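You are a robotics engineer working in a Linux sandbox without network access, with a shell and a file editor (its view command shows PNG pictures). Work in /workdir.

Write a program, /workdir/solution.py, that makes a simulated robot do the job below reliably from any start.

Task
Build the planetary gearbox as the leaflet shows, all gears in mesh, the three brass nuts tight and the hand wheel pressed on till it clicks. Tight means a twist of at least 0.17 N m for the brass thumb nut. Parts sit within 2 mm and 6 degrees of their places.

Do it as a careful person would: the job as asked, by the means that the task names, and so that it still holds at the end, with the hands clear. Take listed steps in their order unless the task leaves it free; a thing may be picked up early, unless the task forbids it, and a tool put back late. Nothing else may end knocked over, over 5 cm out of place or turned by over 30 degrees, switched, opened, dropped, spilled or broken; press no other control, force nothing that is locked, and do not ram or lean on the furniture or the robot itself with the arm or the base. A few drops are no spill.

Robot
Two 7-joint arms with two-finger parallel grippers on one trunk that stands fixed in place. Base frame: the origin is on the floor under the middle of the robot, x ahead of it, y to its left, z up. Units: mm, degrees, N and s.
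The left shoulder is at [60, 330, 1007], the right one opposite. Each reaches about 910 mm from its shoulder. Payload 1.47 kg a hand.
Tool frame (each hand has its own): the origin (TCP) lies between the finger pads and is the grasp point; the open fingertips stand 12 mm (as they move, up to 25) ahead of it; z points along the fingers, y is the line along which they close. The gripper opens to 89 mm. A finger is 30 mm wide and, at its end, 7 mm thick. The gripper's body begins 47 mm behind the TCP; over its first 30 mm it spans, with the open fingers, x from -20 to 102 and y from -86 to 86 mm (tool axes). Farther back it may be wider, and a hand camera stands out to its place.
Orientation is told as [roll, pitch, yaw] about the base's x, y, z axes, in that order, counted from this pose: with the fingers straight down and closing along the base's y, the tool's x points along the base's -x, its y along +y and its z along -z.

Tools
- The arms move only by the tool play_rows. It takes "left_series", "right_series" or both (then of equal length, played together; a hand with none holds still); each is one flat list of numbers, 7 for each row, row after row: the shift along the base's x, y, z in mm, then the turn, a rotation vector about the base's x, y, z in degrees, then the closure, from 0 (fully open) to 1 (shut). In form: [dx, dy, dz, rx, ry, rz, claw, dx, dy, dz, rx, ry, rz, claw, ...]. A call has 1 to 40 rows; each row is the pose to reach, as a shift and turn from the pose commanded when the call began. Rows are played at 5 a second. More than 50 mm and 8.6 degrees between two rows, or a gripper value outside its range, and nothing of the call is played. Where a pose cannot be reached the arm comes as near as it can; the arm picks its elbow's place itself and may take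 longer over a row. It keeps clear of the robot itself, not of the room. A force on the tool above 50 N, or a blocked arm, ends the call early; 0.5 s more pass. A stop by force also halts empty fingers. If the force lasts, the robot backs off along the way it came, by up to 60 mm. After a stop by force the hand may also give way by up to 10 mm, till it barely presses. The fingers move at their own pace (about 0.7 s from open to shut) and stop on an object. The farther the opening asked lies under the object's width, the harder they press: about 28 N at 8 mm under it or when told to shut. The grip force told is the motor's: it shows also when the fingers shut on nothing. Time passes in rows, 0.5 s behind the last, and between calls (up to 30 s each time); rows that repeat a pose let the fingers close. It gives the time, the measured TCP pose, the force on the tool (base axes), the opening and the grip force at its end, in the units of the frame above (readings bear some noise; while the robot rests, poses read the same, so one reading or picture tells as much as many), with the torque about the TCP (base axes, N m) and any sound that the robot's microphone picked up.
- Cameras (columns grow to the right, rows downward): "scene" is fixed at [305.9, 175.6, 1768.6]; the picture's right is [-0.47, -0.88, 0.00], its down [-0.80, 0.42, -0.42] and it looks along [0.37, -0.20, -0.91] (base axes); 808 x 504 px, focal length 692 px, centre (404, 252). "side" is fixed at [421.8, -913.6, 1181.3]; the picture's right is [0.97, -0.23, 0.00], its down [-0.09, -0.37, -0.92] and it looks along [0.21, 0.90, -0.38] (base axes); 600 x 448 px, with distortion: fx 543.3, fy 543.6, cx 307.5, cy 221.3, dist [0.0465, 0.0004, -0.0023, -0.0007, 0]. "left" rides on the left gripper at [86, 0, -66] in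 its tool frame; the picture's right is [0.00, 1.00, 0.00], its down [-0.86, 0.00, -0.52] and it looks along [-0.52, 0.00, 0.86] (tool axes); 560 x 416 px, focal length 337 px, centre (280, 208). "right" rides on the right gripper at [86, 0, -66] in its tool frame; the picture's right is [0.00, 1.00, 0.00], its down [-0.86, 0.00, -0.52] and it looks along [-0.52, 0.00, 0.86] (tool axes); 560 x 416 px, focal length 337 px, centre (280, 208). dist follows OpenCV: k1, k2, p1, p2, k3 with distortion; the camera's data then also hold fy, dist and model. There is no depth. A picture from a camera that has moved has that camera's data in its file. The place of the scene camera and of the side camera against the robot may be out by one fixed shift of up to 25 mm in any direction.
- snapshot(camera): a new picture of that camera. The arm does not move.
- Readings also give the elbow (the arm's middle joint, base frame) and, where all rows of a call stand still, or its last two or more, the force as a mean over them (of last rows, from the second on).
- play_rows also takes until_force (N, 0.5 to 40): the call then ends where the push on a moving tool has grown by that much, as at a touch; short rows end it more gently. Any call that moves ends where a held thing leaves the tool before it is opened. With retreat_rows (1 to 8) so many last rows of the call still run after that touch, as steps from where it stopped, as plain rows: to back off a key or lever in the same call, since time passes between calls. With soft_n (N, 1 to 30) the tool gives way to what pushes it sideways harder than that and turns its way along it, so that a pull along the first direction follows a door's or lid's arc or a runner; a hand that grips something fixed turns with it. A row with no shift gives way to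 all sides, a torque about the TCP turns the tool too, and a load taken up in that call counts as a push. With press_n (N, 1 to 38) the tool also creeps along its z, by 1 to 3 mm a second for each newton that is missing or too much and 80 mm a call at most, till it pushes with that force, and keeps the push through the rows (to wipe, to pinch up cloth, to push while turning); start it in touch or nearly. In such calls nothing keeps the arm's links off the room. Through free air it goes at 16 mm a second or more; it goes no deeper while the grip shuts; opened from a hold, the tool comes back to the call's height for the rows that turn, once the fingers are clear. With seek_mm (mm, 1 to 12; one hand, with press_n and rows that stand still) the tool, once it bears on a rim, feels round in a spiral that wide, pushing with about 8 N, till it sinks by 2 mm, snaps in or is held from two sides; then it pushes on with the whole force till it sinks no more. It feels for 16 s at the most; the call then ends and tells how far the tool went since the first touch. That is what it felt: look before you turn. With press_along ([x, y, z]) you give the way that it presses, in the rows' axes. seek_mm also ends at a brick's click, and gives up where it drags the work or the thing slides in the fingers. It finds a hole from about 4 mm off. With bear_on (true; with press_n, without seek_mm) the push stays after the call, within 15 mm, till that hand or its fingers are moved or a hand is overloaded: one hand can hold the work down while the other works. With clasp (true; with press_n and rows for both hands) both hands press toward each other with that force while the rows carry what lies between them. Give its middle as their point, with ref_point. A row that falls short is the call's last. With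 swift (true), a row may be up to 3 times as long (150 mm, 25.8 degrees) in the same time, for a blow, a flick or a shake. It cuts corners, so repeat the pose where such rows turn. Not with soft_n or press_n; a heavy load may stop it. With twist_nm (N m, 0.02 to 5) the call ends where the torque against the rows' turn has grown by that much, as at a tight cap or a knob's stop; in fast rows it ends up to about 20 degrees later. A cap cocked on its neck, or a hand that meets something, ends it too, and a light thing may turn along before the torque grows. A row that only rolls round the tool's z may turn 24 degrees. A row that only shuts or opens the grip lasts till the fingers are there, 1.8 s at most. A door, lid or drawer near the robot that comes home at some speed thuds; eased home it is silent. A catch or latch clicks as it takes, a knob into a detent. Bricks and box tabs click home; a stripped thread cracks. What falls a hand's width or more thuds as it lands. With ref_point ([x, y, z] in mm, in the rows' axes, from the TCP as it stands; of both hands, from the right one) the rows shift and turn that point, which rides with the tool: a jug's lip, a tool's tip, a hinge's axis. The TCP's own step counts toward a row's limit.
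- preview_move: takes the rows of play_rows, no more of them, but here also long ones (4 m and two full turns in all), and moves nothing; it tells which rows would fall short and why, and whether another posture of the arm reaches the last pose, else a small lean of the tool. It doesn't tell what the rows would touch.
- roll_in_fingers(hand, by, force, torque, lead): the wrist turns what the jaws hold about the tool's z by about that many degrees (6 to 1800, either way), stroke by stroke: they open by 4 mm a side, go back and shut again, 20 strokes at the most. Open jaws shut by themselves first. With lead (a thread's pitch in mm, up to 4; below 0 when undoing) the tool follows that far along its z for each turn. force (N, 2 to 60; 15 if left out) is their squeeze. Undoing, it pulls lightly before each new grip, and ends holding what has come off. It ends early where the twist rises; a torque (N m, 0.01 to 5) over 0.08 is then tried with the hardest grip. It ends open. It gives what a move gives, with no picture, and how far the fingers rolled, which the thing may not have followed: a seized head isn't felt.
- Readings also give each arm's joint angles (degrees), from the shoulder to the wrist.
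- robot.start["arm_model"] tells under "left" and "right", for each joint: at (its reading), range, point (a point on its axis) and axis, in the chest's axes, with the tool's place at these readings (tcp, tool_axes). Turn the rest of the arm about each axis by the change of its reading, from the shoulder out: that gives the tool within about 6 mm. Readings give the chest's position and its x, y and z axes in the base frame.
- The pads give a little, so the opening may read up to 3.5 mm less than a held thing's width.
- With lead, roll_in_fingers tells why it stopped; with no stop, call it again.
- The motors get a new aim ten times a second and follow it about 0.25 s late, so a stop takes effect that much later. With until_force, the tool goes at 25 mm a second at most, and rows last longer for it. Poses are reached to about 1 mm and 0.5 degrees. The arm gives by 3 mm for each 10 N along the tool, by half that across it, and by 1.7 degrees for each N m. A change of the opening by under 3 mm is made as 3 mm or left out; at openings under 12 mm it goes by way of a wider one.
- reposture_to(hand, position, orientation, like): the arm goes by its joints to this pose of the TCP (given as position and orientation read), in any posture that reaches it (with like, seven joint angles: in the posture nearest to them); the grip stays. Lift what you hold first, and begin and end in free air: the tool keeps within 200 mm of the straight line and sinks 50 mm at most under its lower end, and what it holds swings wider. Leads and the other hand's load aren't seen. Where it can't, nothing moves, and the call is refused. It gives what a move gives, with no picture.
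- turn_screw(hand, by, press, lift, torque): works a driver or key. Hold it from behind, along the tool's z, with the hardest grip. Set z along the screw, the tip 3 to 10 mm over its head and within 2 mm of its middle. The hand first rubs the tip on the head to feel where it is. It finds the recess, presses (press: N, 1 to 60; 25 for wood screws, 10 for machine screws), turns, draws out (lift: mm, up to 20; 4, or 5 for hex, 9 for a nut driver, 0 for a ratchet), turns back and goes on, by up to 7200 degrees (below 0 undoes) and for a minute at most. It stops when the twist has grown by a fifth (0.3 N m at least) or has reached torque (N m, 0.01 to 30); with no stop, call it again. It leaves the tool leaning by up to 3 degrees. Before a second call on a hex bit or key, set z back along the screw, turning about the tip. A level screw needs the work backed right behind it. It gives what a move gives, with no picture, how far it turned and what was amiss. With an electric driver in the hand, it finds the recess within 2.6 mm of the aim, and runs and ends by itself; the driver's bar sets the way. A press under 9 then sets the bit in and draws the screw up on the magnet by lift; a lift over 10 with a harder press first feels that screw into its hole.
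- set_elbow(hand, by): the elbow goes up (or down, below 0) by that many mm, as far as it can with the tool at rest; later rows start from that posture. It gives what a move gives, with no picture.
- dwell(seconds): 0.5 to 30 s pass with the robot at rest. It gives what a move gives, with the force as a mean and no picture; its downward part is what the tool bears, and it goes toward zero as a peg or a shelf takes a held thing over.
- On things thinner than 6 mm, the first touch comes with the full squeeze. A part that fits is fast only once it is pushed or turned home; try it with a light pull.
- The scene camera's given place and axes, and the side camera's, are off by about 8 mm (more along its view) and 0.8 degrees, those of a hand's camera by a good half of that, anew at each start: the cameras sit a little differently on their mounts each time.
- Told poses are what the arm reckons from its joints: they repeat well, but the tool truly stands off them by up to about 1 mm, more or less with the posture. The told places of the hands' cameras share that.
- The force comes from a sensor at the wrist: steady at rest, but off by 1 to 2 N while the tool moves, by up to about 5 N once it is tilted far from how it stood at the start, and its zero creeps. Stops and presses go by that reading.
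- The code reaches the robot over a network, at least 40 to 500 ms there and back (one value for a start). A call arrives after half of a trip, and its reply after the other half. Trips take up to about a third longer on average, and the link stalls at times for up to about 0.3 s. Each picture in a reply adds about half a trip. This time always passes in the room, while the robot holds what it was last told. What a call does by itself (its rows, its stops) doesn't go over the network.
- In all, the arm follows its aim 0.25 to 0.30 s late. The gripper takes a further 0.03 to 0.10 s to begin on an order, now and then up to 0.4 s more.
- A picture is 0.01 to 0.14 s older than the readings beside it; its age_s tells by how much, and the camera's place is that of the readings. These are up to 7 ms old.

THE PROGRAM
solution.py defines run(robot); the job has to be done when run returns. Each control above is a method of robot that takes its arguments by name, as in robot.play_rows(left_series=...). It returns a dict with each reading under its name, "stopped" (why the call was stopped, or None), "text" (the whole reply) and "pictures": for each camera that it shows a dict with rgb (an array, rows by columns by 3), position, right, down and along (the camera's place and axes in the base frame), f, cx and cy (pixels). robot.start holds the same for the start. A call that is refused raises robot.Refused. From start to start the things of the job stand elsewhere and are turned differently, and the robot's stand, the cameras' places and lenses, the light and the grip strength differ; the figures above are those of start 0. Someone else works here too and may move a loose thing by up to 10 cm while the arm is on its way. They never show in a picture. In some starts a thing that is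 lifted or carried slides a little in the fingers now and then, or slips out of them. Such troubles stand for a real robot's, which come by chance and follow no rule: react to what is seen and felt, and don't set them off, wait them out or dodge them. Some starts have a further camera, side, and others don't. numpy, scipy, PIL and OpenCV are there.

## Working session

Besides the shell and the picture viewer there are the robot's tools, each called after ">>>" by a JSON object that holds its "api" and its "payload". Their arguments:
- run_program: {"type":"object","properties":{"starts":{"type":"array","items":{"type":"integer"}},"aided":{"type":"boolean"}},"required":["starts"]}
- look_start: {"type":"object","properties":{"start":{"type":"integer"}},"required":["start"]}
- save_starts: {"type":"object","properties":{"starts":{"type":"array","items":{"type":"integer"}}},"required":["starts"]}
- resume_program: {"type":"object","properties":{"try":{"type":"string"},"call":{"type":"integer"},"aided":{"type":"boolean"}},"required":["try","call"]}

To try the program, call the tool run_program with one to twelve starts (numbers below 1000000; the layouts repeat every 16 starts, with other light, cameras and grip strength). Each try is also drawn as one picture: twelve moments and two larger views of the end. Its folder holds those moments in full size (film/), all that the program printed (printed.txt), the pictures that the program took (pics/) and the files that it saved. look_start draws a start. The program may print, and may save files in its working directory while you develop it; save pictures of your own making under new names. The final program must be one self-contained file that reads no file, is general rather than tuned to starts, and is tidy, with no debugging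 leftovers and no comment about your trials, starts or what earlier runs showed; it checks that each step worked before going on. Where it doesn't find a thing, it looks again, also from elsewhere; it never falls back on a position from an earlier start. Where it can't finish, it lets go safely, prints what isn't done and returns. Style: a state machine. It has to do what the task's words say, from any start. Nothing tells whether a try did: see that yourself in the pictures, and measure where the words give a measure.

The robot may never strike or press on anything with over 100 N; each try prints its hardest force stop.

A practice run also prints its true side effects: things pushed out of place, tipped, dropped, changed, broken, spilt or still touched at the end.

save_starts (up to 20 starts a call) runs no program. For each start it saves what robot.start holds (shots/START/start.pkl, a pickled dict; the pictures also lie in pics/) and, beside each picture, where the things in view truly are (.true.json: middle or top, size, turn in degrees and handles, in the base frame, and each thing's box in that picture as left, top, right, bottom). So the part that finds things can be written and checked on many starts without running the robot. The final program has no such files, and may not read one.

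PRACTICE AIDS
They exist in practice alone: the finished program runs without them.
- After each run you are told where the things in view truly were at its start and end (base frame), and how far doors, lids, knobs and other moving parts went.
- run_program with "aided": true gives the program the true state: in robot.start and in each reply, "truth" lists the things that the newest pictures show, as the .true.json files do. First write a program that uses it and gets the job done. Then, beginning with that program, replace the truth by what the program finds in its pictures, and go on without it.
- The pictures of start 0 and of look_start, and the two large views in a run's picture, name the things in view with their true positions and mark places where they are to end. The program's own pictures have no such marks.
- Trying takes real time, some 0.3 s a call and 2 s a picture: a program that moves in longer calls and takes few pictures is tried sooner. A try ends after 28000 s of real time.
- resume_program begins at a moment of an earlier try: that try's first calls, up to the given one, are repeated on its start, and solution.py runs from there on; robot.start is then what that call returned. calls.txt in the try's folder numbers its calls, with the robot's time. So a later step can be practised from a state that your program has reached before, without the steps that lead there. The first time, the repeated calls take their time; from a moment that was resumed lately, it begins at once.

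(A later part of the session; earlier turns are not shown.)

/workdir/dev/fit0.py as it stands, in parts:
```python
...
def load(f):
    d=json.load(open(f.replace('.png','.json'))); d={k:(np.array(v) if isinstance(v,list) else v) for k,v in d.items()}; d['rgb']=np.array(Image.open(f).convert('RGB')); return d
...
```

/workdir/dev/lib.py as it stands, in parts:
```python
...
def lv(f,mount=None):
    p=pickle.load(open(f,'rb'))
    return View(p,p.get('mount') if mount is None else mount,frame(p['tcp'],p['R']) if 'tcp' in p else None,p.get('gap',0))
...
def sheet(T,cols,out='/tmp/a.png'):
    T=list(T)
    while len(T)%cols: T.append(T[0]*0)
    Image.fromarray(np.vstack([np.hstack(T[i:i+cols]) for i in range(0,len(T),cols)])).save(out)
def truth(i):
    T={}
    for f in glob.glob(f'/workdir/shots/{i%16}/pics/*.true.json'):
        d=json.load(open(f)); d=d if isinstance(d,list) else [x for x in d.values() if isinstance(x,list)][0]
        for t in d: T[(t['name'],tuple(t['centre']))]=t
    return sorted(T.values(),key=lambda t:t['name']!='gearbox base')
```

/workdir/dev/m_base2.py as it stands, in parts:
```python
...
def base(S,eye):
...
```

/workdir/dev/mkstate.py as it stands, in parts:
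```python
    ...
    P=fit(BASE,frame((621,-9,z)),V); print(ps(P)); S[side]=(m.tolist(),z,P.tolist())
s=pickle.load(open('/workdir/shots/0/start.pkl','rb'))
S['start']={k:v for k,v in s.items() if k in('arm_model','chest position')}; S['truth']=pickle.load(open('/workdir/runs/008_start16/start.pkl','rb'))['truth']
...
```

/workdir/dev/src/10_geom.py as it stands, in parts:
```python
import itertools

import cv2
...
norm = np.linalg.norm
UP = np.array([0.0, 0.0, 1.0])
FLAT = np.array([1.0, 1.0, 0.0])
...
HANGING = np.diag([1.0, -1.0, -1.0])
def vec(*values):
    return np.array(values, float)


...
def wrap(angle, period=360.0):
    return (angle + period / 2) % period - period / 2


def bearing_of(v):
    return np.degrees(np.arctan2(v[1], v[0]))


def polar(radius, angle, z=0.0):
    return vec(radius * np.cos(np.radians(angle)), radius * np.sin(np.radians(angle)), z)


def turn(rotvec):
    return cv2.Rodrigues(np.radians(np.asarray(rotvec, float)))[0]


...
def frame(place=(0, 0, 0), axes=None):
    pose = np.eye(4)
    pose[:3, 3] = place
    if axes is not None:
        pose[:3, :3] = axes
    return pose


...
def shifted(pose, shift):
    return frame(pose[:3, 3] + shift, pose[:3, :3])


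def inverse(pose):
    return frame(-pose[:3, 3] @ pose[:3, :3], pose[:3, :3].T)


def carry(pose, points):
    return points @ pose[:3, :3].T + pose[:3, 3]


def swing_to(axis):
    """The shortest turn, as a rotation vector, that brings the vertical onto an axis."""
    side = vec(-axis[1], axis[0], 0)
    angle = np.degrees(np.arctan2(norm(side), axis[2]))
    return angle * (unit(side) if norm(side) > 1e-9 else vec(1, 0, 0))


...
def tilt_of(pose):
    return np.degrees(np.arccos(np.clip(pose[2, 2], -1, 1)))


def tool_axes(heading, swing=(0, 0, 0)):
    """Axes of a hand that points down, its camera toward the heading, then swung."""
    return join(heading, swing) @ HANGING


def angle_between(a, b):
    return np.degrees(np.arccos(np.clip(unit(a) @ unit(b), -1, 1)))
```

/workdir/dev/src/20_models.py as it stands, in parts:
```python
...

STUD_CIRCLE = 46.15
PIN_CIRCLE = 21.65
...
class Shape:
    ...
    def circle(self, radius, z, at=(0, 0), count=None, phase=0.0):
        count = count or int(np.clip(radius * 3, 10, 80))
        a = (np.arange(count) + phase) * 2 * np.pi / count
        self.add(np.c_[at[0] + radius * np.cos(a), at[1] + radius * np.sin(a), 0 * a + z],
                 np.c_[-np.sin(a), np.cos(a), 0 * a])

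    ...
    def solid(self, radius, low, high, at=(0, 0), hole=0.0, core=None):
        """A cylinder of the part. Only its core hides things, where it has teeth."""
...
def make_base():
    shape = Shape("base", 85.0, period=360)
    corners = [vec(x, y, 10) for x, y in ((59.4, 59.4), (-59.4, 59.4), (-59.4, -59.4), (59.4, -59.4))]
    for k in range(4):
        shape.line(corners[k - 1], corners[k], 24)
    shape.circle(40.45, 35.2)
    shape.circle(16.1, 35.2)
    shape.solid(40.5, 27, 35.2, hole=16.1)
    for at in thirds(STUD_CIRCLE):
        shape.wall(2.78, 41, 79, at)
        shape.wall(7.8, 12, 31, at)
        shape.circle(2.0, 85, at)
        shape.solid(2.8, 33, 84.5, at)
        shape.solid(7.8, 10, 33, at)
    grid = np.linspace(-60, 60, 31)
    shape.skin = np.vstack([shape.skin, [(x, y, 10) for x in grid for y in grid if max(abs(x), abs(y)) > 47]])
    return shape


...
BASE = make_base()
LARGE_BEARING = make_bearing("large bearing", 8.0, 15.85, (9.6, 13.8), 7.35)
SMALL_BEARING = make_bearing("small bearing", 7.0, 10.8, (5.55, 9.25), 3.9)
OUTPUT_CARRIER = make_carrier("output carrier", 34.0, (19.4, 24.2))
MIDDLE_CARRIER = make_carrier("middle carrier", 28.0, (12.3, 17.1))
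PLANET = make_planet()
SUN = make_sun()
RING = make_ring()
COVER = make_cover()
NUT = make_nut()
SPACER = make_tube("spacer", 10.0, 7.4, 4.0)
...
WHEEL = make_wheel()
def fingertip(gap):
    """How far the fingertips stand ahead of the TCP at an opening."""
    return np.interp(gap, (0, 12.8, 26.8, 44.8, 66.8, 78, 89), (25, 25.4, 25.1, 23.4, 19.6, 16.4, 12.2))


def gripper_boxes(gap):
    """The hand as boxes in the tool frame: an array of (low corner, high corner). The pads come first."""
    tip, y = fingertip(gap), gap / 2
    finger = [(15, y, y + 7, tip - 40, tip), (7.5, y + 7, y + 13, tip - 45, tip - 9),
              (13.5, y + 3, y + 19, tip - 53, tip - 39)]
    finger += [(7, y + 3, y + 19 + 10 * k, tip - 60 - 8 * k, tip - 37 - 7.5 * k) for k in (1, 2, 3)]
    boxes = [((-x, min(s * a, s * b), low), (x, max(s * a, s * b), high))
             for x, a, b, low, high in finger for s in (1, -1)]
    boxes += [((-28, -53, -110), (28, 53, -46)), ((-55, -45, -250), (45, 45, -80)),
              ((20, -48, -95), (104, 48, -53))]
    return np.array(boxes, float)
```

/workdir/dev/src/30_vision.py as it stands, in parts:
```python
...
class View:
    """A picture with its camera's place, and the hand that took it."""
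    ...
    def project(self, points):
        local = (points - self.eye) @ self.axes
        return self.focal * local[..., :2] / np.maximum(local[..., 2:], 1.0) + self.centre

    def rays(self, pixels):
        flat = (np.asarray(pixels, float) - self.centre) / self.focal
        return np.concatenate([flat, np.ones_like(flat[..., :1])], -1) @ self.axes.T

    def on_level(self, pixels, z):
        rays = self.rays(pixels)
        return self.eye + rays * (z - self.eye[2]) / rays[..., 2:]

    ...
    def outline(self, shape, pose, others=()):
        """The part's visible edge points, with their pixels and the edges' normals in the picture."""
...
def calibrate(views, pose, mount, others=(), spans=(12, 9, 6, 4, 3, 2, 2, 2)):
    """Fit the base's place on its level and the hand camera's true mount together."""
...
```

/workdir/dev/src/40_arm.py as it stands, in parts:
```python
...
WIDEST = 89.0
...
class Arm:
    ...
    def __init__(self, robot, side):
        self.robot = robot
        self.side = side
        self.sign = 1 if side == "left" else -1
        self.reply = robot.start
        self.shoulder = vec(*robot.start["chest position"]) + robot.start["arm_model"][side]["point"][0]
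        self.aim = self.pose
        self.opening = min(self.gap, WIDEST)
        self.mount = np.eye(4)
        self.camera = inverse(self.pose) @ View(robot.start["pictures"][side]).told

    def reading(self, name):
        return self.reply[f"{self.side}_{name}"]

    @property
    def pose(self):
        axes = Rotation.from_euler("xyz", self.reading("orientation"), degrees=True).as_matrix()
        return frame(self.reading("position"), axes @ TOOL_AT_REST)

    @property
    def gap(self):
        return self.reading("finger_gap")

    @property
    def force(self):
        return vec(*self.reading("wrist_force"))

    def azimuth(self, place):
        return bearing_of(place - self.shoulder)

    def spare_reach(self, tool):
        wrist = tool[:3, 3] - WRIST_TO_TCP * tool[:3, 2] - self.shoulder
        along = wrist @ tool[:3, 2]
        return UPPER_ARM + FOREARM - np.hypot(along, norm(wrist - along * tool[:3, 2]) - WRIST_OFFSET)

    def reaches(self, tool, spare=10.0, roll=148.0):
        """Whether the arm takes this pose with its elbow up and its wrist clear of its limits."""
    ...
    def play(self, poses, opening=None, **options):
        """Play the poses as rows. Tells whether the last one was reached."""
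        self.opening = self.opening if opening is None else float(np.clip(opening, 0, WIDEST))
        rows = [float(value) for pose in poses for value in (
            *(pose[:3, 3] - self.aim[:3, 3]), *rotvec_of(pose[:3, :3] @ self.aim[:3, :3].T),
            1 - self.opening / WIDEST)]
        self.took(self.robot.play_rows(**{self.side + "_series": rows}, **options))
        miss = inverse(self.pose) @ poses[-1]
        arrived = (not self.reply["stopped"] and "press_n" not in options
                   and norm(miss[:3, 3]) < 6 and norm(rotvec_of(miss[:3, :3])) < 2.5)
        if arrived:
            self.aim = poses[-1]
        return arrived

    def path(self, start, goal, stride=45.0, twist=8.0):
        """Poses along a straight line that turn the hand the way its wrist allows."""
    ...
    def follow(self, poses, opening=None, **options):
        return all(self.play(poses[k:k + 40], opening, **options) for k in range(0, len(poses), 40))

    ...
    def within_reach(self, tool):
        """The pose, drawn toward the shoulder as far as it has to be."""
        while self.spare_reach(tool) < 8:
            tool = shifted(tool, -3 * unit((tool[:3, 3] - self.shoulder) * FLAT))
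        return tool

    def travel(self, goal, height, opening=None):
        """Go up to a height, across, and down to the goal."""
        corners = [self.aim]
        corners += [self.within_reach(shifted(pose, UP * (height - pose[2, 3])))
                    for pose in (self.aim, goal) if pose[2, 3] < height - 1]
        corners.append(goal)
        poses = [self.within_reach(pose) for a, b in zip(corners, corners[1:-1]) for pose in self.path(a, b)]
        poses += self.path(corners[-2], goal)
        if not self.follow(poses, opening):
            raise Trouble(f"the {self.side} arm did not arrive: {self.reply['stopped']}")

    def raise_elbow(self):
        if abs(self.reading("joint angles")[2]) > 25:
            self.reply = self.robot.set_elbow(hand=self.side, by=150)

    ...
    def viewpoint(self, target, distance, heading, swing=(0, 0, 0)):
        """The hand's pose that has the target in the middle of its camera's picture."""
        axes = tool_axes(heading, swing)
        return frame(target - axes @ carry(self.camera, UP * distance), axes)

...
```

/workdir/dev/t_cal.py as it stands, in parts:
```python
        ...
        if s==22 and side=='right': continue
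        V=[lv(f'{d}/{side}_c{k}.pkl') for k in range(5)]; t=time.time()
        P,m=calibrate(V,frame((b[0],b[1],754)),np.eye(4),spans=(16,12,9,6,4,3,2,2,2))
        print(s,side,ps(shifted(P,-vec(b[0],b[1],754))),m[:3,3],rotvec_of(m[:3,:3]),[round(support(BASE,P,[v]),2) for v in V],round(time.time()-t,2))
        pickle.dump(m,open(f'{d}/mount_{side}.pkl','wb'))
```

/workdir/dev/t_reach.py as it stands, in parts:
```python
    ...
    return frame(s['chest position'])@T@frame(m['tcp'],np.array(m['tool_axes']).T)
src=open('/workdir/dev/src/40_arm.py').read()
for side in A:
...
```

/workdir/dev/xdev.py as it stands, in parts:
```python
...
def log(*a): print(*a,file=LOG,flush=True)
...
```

View /tmp/a.png

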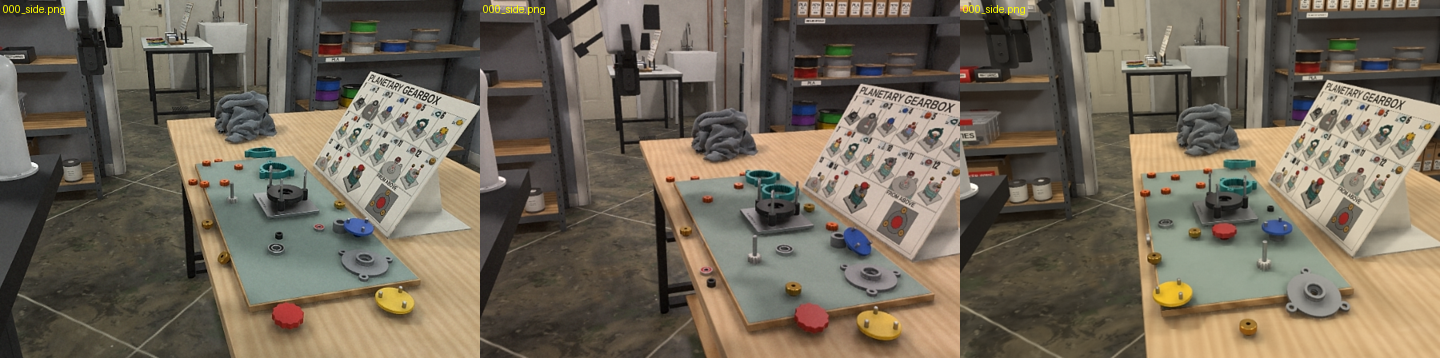

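```bash
cd /workdir/dev && python3 - <<'E'
from lib import *
s=pickle.load(open('/workdir/shots/0/start.pkl','rb')); v=View(s['pictures']['side'])
a=v.on_level(vec(385,237)/.8,742); r=v.rays(vec(479,107)/.8); c=v.eye+r*(a[1]-8-v.eye[1])/r[1]; print(a,c,norm(c-a),angle_between(c-a,UP))
s=open('src/20_models.py').read()
s=s.replace('''    shape.circle(40.45, 35.2)
    shape.circle(16.1, 35.2)
    shape.solid(40.5, 27, 35.2, hole=16.1)''','''    shape.circle(40.3, 36.0)
    shape.circle(16.3, 34.7)
    shape.solid(40.4, 27, 36.1, hole=16.9)''').replace("shape.solid(7.8, 10, 33, at)","shape.circle(7.8, 35.5, at)\n        shape.solid(7.8, 10, 35.5, at)").replace("((59.4, 59.4), (-59.4, 59.4), (-59.4, -59.4), (59.4, -59.4))","((59.3, 59.3), (-59.3, 59.3), (-59.3, -59.3), (59.3, -59.3))").replace("vec(x, y, 10) for x","vec(x, y, 10.3) for x").replace("STUD_CIRCLE = 46.15","STUD_CIRCLE = 46.1")
s=s.replace('''    @property
    def radius(self):
        return norm(self.skin[:, :2], axis=1).max()
''','''    @property
    def radius(self):
        return norm(self.skin[:, :2], axis=1).max()

    def lowest(self, pose):
        return carry(pose, self.skin)[:, 2].min()
''')
s=s.replace('''def gripper_boxes(gap):
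    """The hand as boxes in the tool frame: an array of (low corner, high corner). The pads come first."""''','''@functools.lru_cache(maxsize=64)
def gripper_boxes(gap):
    """The hand as boxes in the tool frame, each as (low corner, high corner); the camera is last."""''')
open('src/20_models.py','w').write(s)
s=open('src/10_geom.py').read().replace("import itertools\n","import functools\nimport itertools\n"); open('src/10_geom.py','w').write(s)
s=open('src/40_arm.py').read()
a=s.index("    def travel("); b=s.index("    def raise_elbow")
s=s[:a]+'''    def unload(self):
        """Rise until the hand no longer presses."""
        for _ in range(4):
            if self.force[2] < 2:
                break
            self.play([shifted(self.aim, UP * self.force[2] * 0.65)])
        self.aim = self.pose

    def settle(self, goal, radius=1.5):
        """Circle in on a pose, which frees the joints of their friction, until the tool is truly there."""
        aim = goal
        for _ in range(3):
            swirl = [shifted(aim, polar(radius, 72 * k) * (1 - k / 12)) for k in range(13)]
            self.follow(self.path(self.aim, aim, 4.0) + swirl)
            miss = goal[:3, 3] - self.pose[:3, 3]
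            if norm(miss[:2]) < 0.35 and abs(miss[2]) < 0.9:
                break
            aim = shifted(aim, np.clip(0.8 * miss, -3, 3))

'''+s[b:]
s=s.replace('''        if arrived:
            self.aim = poses[-1]
''','''        if arrived and (norm(miss[:3, 3]) < 2 or norm(self.force) > 2.5):
            self.aim = poses[-1]
''')
open('src/40_arm.py','w').write(s)
E
cat > src/50_bench.py <<'E'
# ---------------------------------------------------------------- what lies on the bench

BOARD_THICKNESS = 14.0
LEAFLET_SLOPE = np.tan(np.radians(28))
BOX_ALLOWANCE = vec(0.8, 0.8, 1, 1, 2, 2, 2.5, 2.5, 2.5, 2.5, 2.5, 2.5, 6, 8, 6)
BOX_CORNERS = np.array(list(itertools.product((0.0, 1.0), repeat=3)))


class Thing:
    """A part, or some other thing, where it was last seen; doubt is how far off that may be."""

    def __init__(self, shape, pose, doubt=0.0):
        self.shape = shape
        self.pose = pose
        self.doubt = doubt

    @property
    def middle(self):
        return self.shape.middle(self.pose)


class Bench:
    """The board, the gearbox as far as it is built, and the loose things around it."""

    def __init__(self, board, half):
        self.board = board
        self.half = half
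        self.base = None
        self.built = []
        self.things = []

    @property
    def level(self):
        return self.board[2, 3]

    def inside(self, points):
        """How far points lie inside the board's outline."""
        return (self.half - abs(carry(inverse(self.board), points)[..., :2])).min(-1)

    def floor(self, points):
        return np.where(self.inside(points) > 0, self.level, self.level - BOARD_THICKNESS)

    def gearbox(self):
        return [self.base] + [Thing(shape, self.base.pose @ seat) for shape, seat in self.built]

    def around(self, without=None):
        return [thing for thing in self.gearbox() + self.things if thing is not without]

    def blockers(self, place, without=None):
        """What may hide something at a place, as (shape, pose)."""
        return [(thing.shape, thing.pose) for thing in self.around(without)
                if thing.doubt < 1 and norm((thing.middle - place)[:2]) < 70 + thing.shape.radius]

    def cloud(self, place, reach, without=None):
        """Points on everything near a place, each with its doubt as a fourth column."""
        (x, y), step = self.half, 3.0
        rim = [(u, s * y, z) for u in np.arange(-x, x, step) for s in (1, -1) for z in (0, -7)]
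        rim += [(s * x, v, z) for v in np.arange(-y, y, step) for s in (1, -1) for z in (0, -7)]
        clouds = [np.c_[carry(self.board, np.array(rim)), np.zeros(len(rim))]]
        for thing in self.around(without):
            points = carry(thing.pose, thing.shape.skin)
            clouds.append(np.c_[points, np.full(len(points), thing.doubt)])
        cloud = np.vstack(clouds)
        return cloud[norm(cloud[:, :2] - place[:2], axis=1) < reach]

    def clearance(self, tool, gap, cloud, load=None):
        """How much more room than it needs the hand has, with a box for its load if it has one."""
        boxes, allowance = gripper_boxes(round(gap)), BOX_ALLOWANCE
        if load is not None:
            boxes, allowance = np.vstack([boxes, load[None]]), np.r_[allowance, 1.0]
        corners = carry(tool, boxes[:, :1] + BOX_CORNERS * (boxes[:, 1:] - boxes[:, :1]))
        local = carry(inverse(self.board), corners)
        to_leaflet = self.half[0] + 12 + (local[..., 2] + BOARD_THICKNESS) * LEAFLET_SLOPE - local[..., 0]
        to_leaflet = np.where(abs(local[..., 1]) < self.half[1] - 25, to_leaflet, to_leaflet + 150)
        room = (np.minimum(corners[..., 2] - self.floor(corners), to_leaflet).min(1) - allowance).min()
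        cloud = cloud[cloud[:, 2] > corners[..., 2].min() - 25]
        if room > 0 and len(cloud):
            points = carry(inverse(tool), cloud[:, :3]).astype(np.float32)
            for (low, high), needed in zip(boxes.astype(np.float32), allowance):
                outside = np.maximum(np.maximum(low - points, points - high), 0)
                room = min(room, (np.sqrt((outside * outside).sum(1)) - cloud[:, 3]).min() - needed)
        return room

    def route(self, arm, goal, gap, load=None, without=None):
        """Poses that lift the hand, take it across no higher than it has to be, and lower it on the goal."""
        margin, least = (15, 55) if load is None else (9, 18)
        line = [arm.aim] + arm.path(arm.aim, goal, 22.0)
        cloud = self.cloud((arm.aim[:3, 3] + goal[:3, 3]) / 2, norm((goal - arm.aim)[:2, 3]) / 2 + 170, without)
        depth = gripper_boxes(round(gap))[0] if load is None else load
        lifts = []
        for pose in line:
            near = cloud[norm(cloud[:, :2] - pose[:2, 3], axis=1) < 150]
            bottom = carry(pose, depth[0] + BOX_CORNERS * (depth[1] - depth[0]))[:, 2].min()
            lift = max(0, self.level + least - bottom)
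            while lift < 200 and self.clearance(arm.within_reach(shifted(pose, UP * lift)), gap, near, load) < margin:
                lift += 10
            lifts.append(lift)
        spacing = abs(np.arange(len(line))[:, None] - np.arange(len(line)))
        lifts = (np.array(lifts) - 12 * np.maximum(spacing - 2, 0)).max(1)
        raised = [arm.within_reach(shifted(pose, UP * lift)) for pose, lift in zip(line, lifts)]
        corners = [arm.aim] + raised + [goal]
        return [pose for a, b in zip(corners, corners[1:]) for pose in arm.path(a, b, 30.0, 8.3)]

    def viewpoints(self, arm, target, distance):
        """Poses, one for each side it can be seen from, in which the open hand looks at a target."""
        cloud, poses = self.cloud(target, 220), []
        for side in range(-135, 136, 45):
            for farther, lean in sorted(itertools.product((0, 25, 50, 80), range(0, 41, 5)), key=sum):
                pose = arm.viewpoint(target, distance + farther, arm.azimuth(target) + side, arm.lean(target, lean))
                if arm.reaches(pose) and self.clearance(pose, WIDEST, cloud) > 12:
                    poses.append(pose)
                    break
        return poses

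    def free_spots(self, arm, shape, near, without=None, keep_off=()):
        """Places within easy reach of an arm where a part can be set down, the best first."""
        grid = np.array([(x, y, 0.0) for x in np.arange(35 - self.half[0], self.half[0], 12)
                         for y in np.arange(-self.half[1] - 130, self.half[1] + 131, 12)])
        spots = carry(self.board, grid)
        spots[:, 2] = self.floor(spots)
        spots = spots[norm((spots - arm.shoulder)[:, :2], axis=1) < 680]
        room = abs(self.inside(spots)) + 8
        for thing in self.around(without) + list(keep_off):
            away = norm((spots - thing.pose[:3, 3])[:, :2], axis=1) - thing.shape.radius - thing.doubt
            room = np.minimum(room, away - (12 if thing.shape is BASE else 0))
        room -= shape.radius
        merit = np.minimum(room, 40) - 0.03 * norm(spots - near, axis=1) - 12 * (spots[:, 2] < self.level - 1)
        chosen = []
        for k in np.argsort(-merit):
            if room[k] > 10 and len(chosen) < 3 and all(norm(spots[k] - spot) > 40 for spot in chosen):
                chosen.append(spots[k])
        return chosen
E
cat > src/55_grasp.py <<'E'
# ---------------------------------------------------------------- how the parts are held


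class Grip:
    """The round band by which a part is taken, and how it is best held for fitting."""

    def __init__(self, width, band, tips, every=15, first=0, topples=0):
        self.width = width
        self.band = band
        self.middle = sum(band) / 2
        self.depth = self.middle - tips
        self.angles = np.arange(first, 360, every)
        self.topples = topples

    @property
    def opening(self):
        return min(WIDEST, self.width + 9)

    def tool(self, angle, pitch, across, depth):
        """The tool's pose in the part's frame, the band's middle lying across and deep in the pads."""
        axes = turn(UP * angle) @ turn((0, -pitch, 0)) @ HANGING
        return frame(UP * self.middle - axes @ vec(across, 0, fingertip(self.width) - depth), axes)

    def is_firm(self, pitch, across, depth):
        """Whether enough of the band lies on the pads."""
        along = np.linspace(*self.band, 25) - self.middle
        x, z = across + along * np.sin(np.radians(pitch)), depth + along * np.cos(np.radians(pitch))
        length = self.band[1] - self.band[0]
        return np.mean((abs(x) < 13.5) & (z > 0) & (z < 30)) * length >= min(0.8 * length, 4.2)


# "tips" is the fingertips' height on the part, "topples" the tilt from which it still falls upright.
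GRIPS = {
    BASE: Grip(80.8, (27, 36), tips=25, every=60),
    LARGE_BEARING: Grip(31.7, (0, 8), tips=3.0, topples=35),
    SMALL_BEARING: Grip(21.6, (0, 7), tips=2.3, topples=35),
    OUTPUT_CARRIER: Grip(58.1, (19.4, 24.2), tips=18.0, every=10),
    MIDDLE_CARRIER: Grip(58.1, (12.3, 17.1), tips=11.0, every=10),
    PLANET: Grip(24.2, (0, 11), tips=2.3, every=30, first=15, topples=30),
    SUN: Grip(7.8, (14, 48), tips=24.0),
    RING: Grip(80.8, (0, 18), tips=5.0, every=60, topples=20),
    COVER: Grip(31.6, (6, 15), tips=7.3, topples=20),
    NUT: Grip(23.6, (4.9, 14.2), tips=5.5),
    SPACER: Grip(14.8, (0, 10), tips=2.3, topples=15),
    WHEEL: Grip(46.0, (10.2, 19.5), tips=9.0, every=30, first=15),
}
ACROSS = (0, 3, -3, 5, -5, 8, -8, 10.5, -10.5)


def load_box(shape, held):
    points = carry(held, shape.skin)
    return np.array([points.min(0), points.max(0)])


def backed_off(tool, distance):
    return shifted(tool, -distance * tool[:3, 2])


def grasps(bench, arm, thing, pitches, depths, accept):
    """The best grasp of a thing that accept(held) approves of, as (cost, tool pose, accept's answer)."""
    grip, shape = GRIPS[thing.shape], thing.shape
    own = carry(thing.pose, shape.skin[norm(shape.skin[:, :2], axis=1) > grip.width / 2 + 1])
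    cloud = np.vstack([bench.cloud(thing.middle, 170, thing), np.c_[own, np.zeros(len(own))]])
    options = []
    for angle, pitch in itertools.product(grip.angles, pitches):
        tool = thing.pose @ grip.tool(angle, pitch, 0, grip.depth)
        slant, roll = 180 - tilt_of(tool), abs(90 - angle_between(tool[:3, 1], UP))
        if slant < 62 and arm.reaches(tool) and arm.reaches(shifted(backed_off(tool, 35), UP * 15), 6):
            side = abs(wrap(bearing_of(tool[:3, 0]) - arm.azimuth(tool[:3, 3])))
            cost = 0.03 * abs(pitch) + 0.02 * slant + 0.04 * roll + 0.003 * side + 8 / arm.spare_reach(tool)
            options += [(cost + 0.06 * abs(across) + 0.25 * abs(deeper), angle, pitch, across, grip.depth + deeper)
                        for across in ACROSS for deeper in depths
                        if grip.is_firm(pitch, across, grip.depth + deeper)]
    best = None
    for cost, *option in sorted(options):
        if best and cost > best[0]:
            break
        tool = thing.pose @ grip.tool(*option)
        room = 4.0
        for pose, gap in ((tool, grip.width), (tool, grip.opening), (backed_off(tool, 15), grip.opening),
                          (backed_off(tool, 35), grip.opening)):
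            room = min(room, bench.clearance(pose, gap, cloud)) if room > 0 else room
        answer = accept(inverse(grip.tool(*option))) if room > 0 else None
        if answer is not None:
            cost += 0.3 * (4 - room) + answer[0]
            if best is None or cost < best[0]:
                best = (cost, tool, answer[1])
    return best


def best_seat(bench, arm, shape, held, seats, rise, cloud):
    """Of the seats that are all the same to the gearbox, the easiest for the hand, as (cost, seat)."""
    grip, best = GRIPS[shape], None
    tools = [(bench.base.pose @ seat @ inverse(held), seat) for seat in seats]
    sides = [abs(wrap(bearing_of(tool[:3, 0]) - arm.azimuth(tool[:3, 3]))) for tool, _ in tools]
    for k in np.argsort(sides):
        tool, seat = tools[k]
        cost = 0.004 * sides[k] + 15 / max(arm.spare_reach(tool), 1)
        if (best and cost > best[0]) or not (arm.reaches(tool) and arm.reaches(shifted(tool, UP * 70), 6)):
            continue
        room = min(bench.clearance(shifted(tool, UP * (rise + up)), gap, cloud)
                   for up, gap in ((0, grip.width), (0, grip.opening), (12, grip.opening)))
        if room > 0 and (best is None or cost + 0.3 * max(0, 3 - room) < best[0]):
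            best = (cost + 0.3 * max(0, 3 - room), seat)
    return best


def best_rest(bench, arm, shape, held, spots, without):
    """How to set a held part down upright on one of the spots, as (cost, tool pose)."""
    grip = GRIPS[shape]
    pitch = np.degrees(np.arctan2(held[0, 2], -held[2, 2]))
    for rank, spot in enumerate(spots):
        cloud = bench.cloud(spot, 170, without)
        for left, drop in itertools.product(np.arange(0, grip.topples + 1, 5), (0, 1.5, 3)[:3 if grip.topples else 1]):
            for side in (0, 45, -45, 90, -90, 130, -130):
                upright = turn(-swing_to(tool_axes(0) @ held[:3, 2])) @ tool_axes(0)
                tool = frame(axes=turn(UP * (arm.azimuth(spot) + side)) @ upright @ turn((0, np.sign(pitch) * left, 0)))
                tool = shifted(tool, (spot - shape.middle(tool @ held)) * FLAT)
                tool = shifted(tool, UP * (spot[2] + drop - shape.lowest(tool @ held)))
                if not (arm.reaches(tool) and arm.reaches(shifted(backed_off(tool, 30), UP * 20))):
                    continue
                if all(bench.clearance(tool, gap, cloud) > 0 for gap in (grip.width, grip.opening)):
                    return 0.3 * rank + 0.04 * left + 0.4 * drop, tool
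                if bench.clearance(tool, grip.width, cloud[:0]) < 0:
                    break
    return None
E
```

```text
[ 863.24 -243.59  742.  ] [1012.97 -251.59  997.8 ] 296.50550460023663 30.377732647019688
```

```bash
cd /workdir/dev && sed -i 's/turn((0, np.sign(pitch) \* left, 0))/turn((0, -np.sign(pitch) * left, 0))/' src/55_grasp.py && python3 - <<'E'
from lib import *
T=[]
for s,n in ((16,'right_s1'),(19,'right_s1'),(21,'right_s2'),(23,'left_s1')):
    v=lv(f'/workdir/runs/008_start{s}/{n}.pkl'); g=np.log(cv2.GaussianBlur(v.rgb.astype(np.float32),(0,0),0.8)+6)
    u,w=g[...,0]-g[...,1],g[...,2]-g[...,1]; sl=np.s_[30:400,:]
    f=lambda a,lo,hi: cv2.applyColorMap(np.clip((a-lo)/(hi-lo)*255,0,255).astype(np.uint8),cv2.COLORMAP_TURBO)[...,::-1]
    T+=[cv2.resize(x[sl],None,fx=.9,fy=.9) for x in (v.rgb,f(u,-.3,.6),f(w,-1,.2))]
sheet(T,3)
E
```

```text
(no output)
```

View /tmp/a.png

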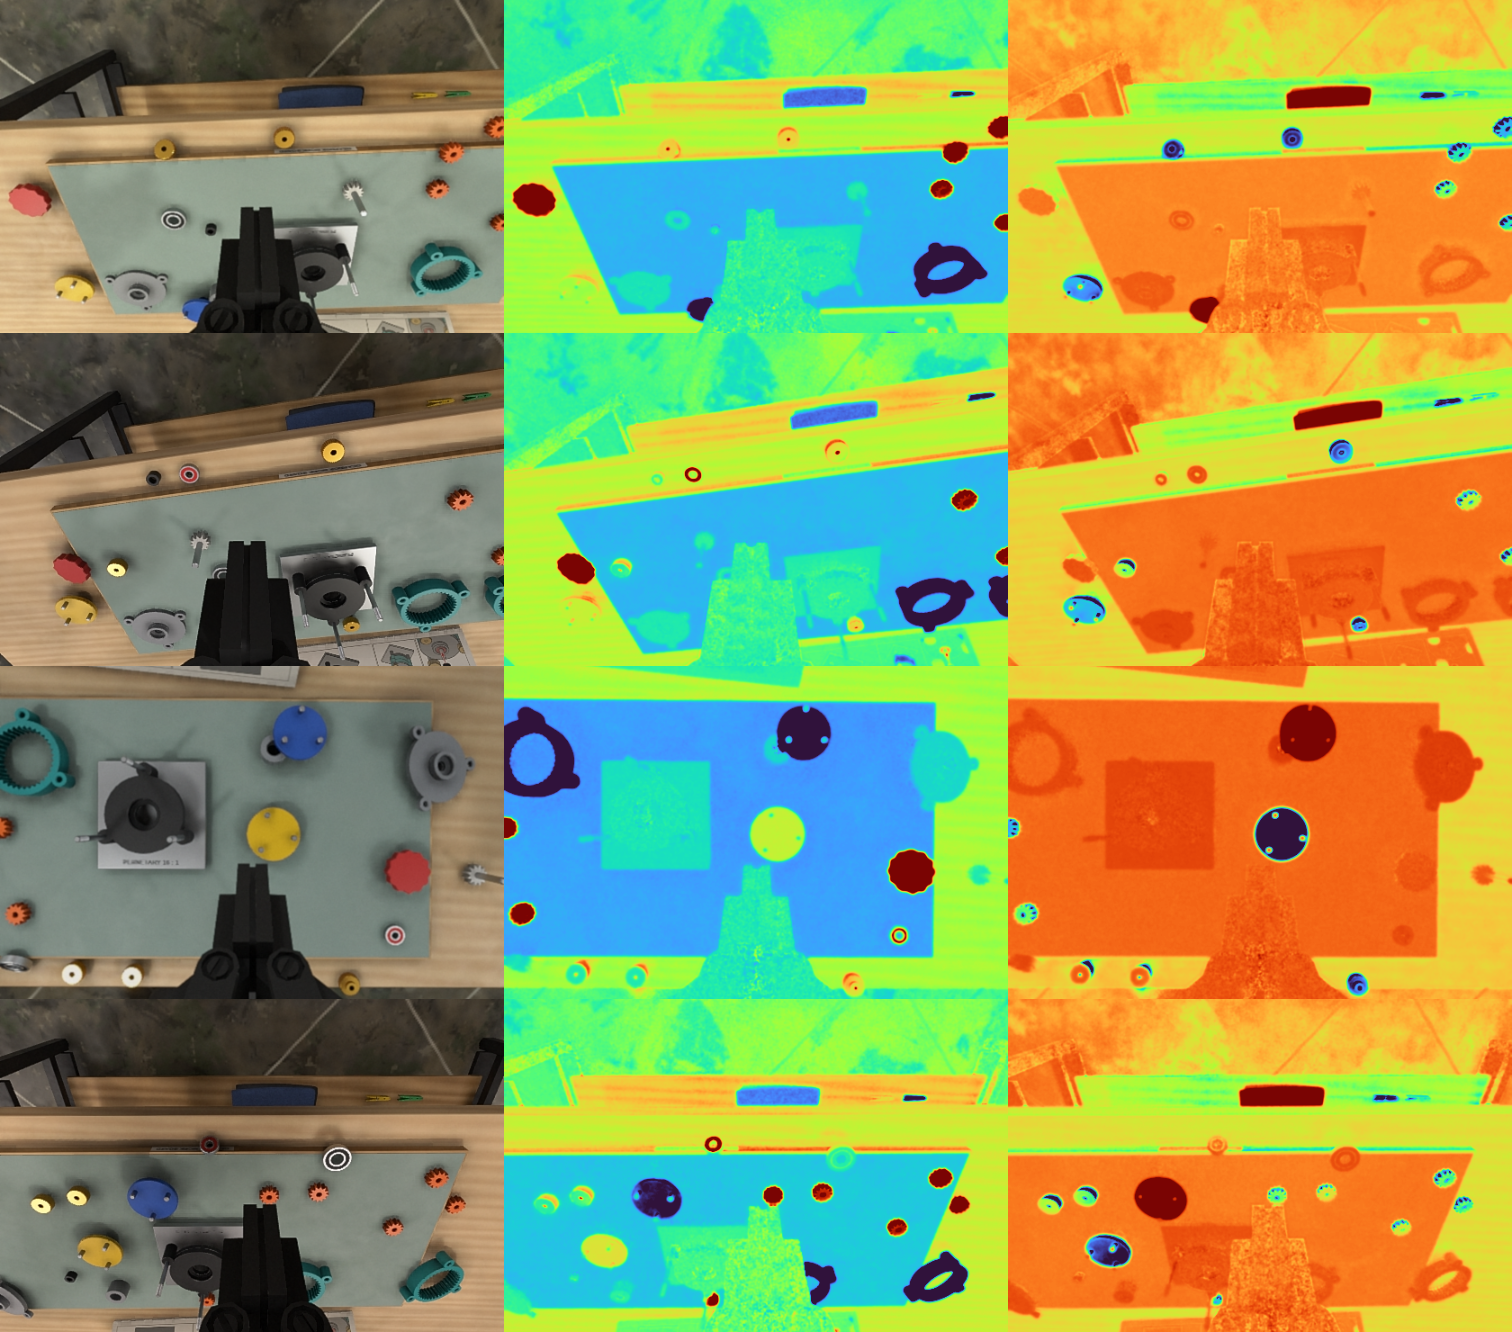

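```bash
cd /workdir
cd dev && cat > m_board.py <<'E'
from lib import *
for s in (16,17,18,19,20,21,23):
    d=f'/workdir/runs/008_start{s}'; b=truth(s)[0]['centre']; out=[]
    for side in ('left','right'):
        V=[lv(f'{d}/{side}_c{k}.pkl') for k in range(5)]
        P,m=calibrate(V,frame((b[0],b[1],754)),np.eye(4),spans=(16,12,9,6,4,3,2,2,2)); pickle.dump(m,open(f'{d}/mount_{side}.pkl','wb'))
        v=lv(f'{d}/{side}_s3.pkl',m); g=np.log(cv2.GaussianBlur(v.rgb.astype(np.float32),(0,0),0.8)+6); u=g[...,0]-g[...,1]; sg=1 if side=='left' else -1
        def prof(pts,z,im=u):
            uv=v.project(np.concatenate([pts,np.full(pts.shape[:2]+(1,),z)],-1)).astype(np.float32); return np.median(cv2.remap(im,uv[...,0],uv[...,1],cv2.INTER_LINEAR),0)
        def edge(t,p): k=np.argmax(abs(p[4:]-p[:-4])); return t[k+2]
        ys=b[1]+sg*np.arange(130,230,3.); t=np.arange(530,570,.25); f=edge(t,prof(np.stack(np.meshgrid(t,ys),-1),754))
        t=np.arange(825,862,.25); bk=edge(t,prof(np.stack(np.meshgrid(t,ys),-1),754))
        t=np.arange(495,528,.25); te=edge(t,prof(np.stack(np.meshgrid(t,ys),-1),740,g[...,1].copy()))
        t=b[1]+sg*np.arange(295,340,.25); e=edge(t,prof(np.stack(np.meshgrid(t,np.arange(660,840,3.))[::-1],-1),754))
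        out+=[f,bk,te,e-b[1]]
    print(s,b[:2],out)
E
python3 m_board.py | sed 's/np.float64//g'
```

```text
16 [715.0, -70.0] [(552.0), (846.0), (510.75), (316.5), (553.0), (845.75), (509.5), (-316.0)]
17 [715.0, -120.0] [(552.0), (834.75), (510.5), (316.25), (553.25), (846.25), (509.25), (-315.75)]
18 [715.0, 30.0] [(553.5), (848.0), (509.25), (317.0), (551.25), (844.75), (508.0), (-318.75)]
19 [715.0, -120.0] [(553.0), (847.0), (511.25), (317.0), (549.25), (842.0), (506.5), (-317.25)]
20 [715.0, -170.0] [(553.0), (846.75), (511.0), (318.0), (553.5), (847.25), (510.25), (-316.5)]
21 [715.0, -20.0] [(552.75), (847.75), (510.75), (316.0), (553.0), (846.75), (509.0), (-317.25)]
23 [715.0, -70.0] [(553.25), (847.25), (512.0), (317.5), (553.0), (846.0), (510.25), (-317.5)]
```

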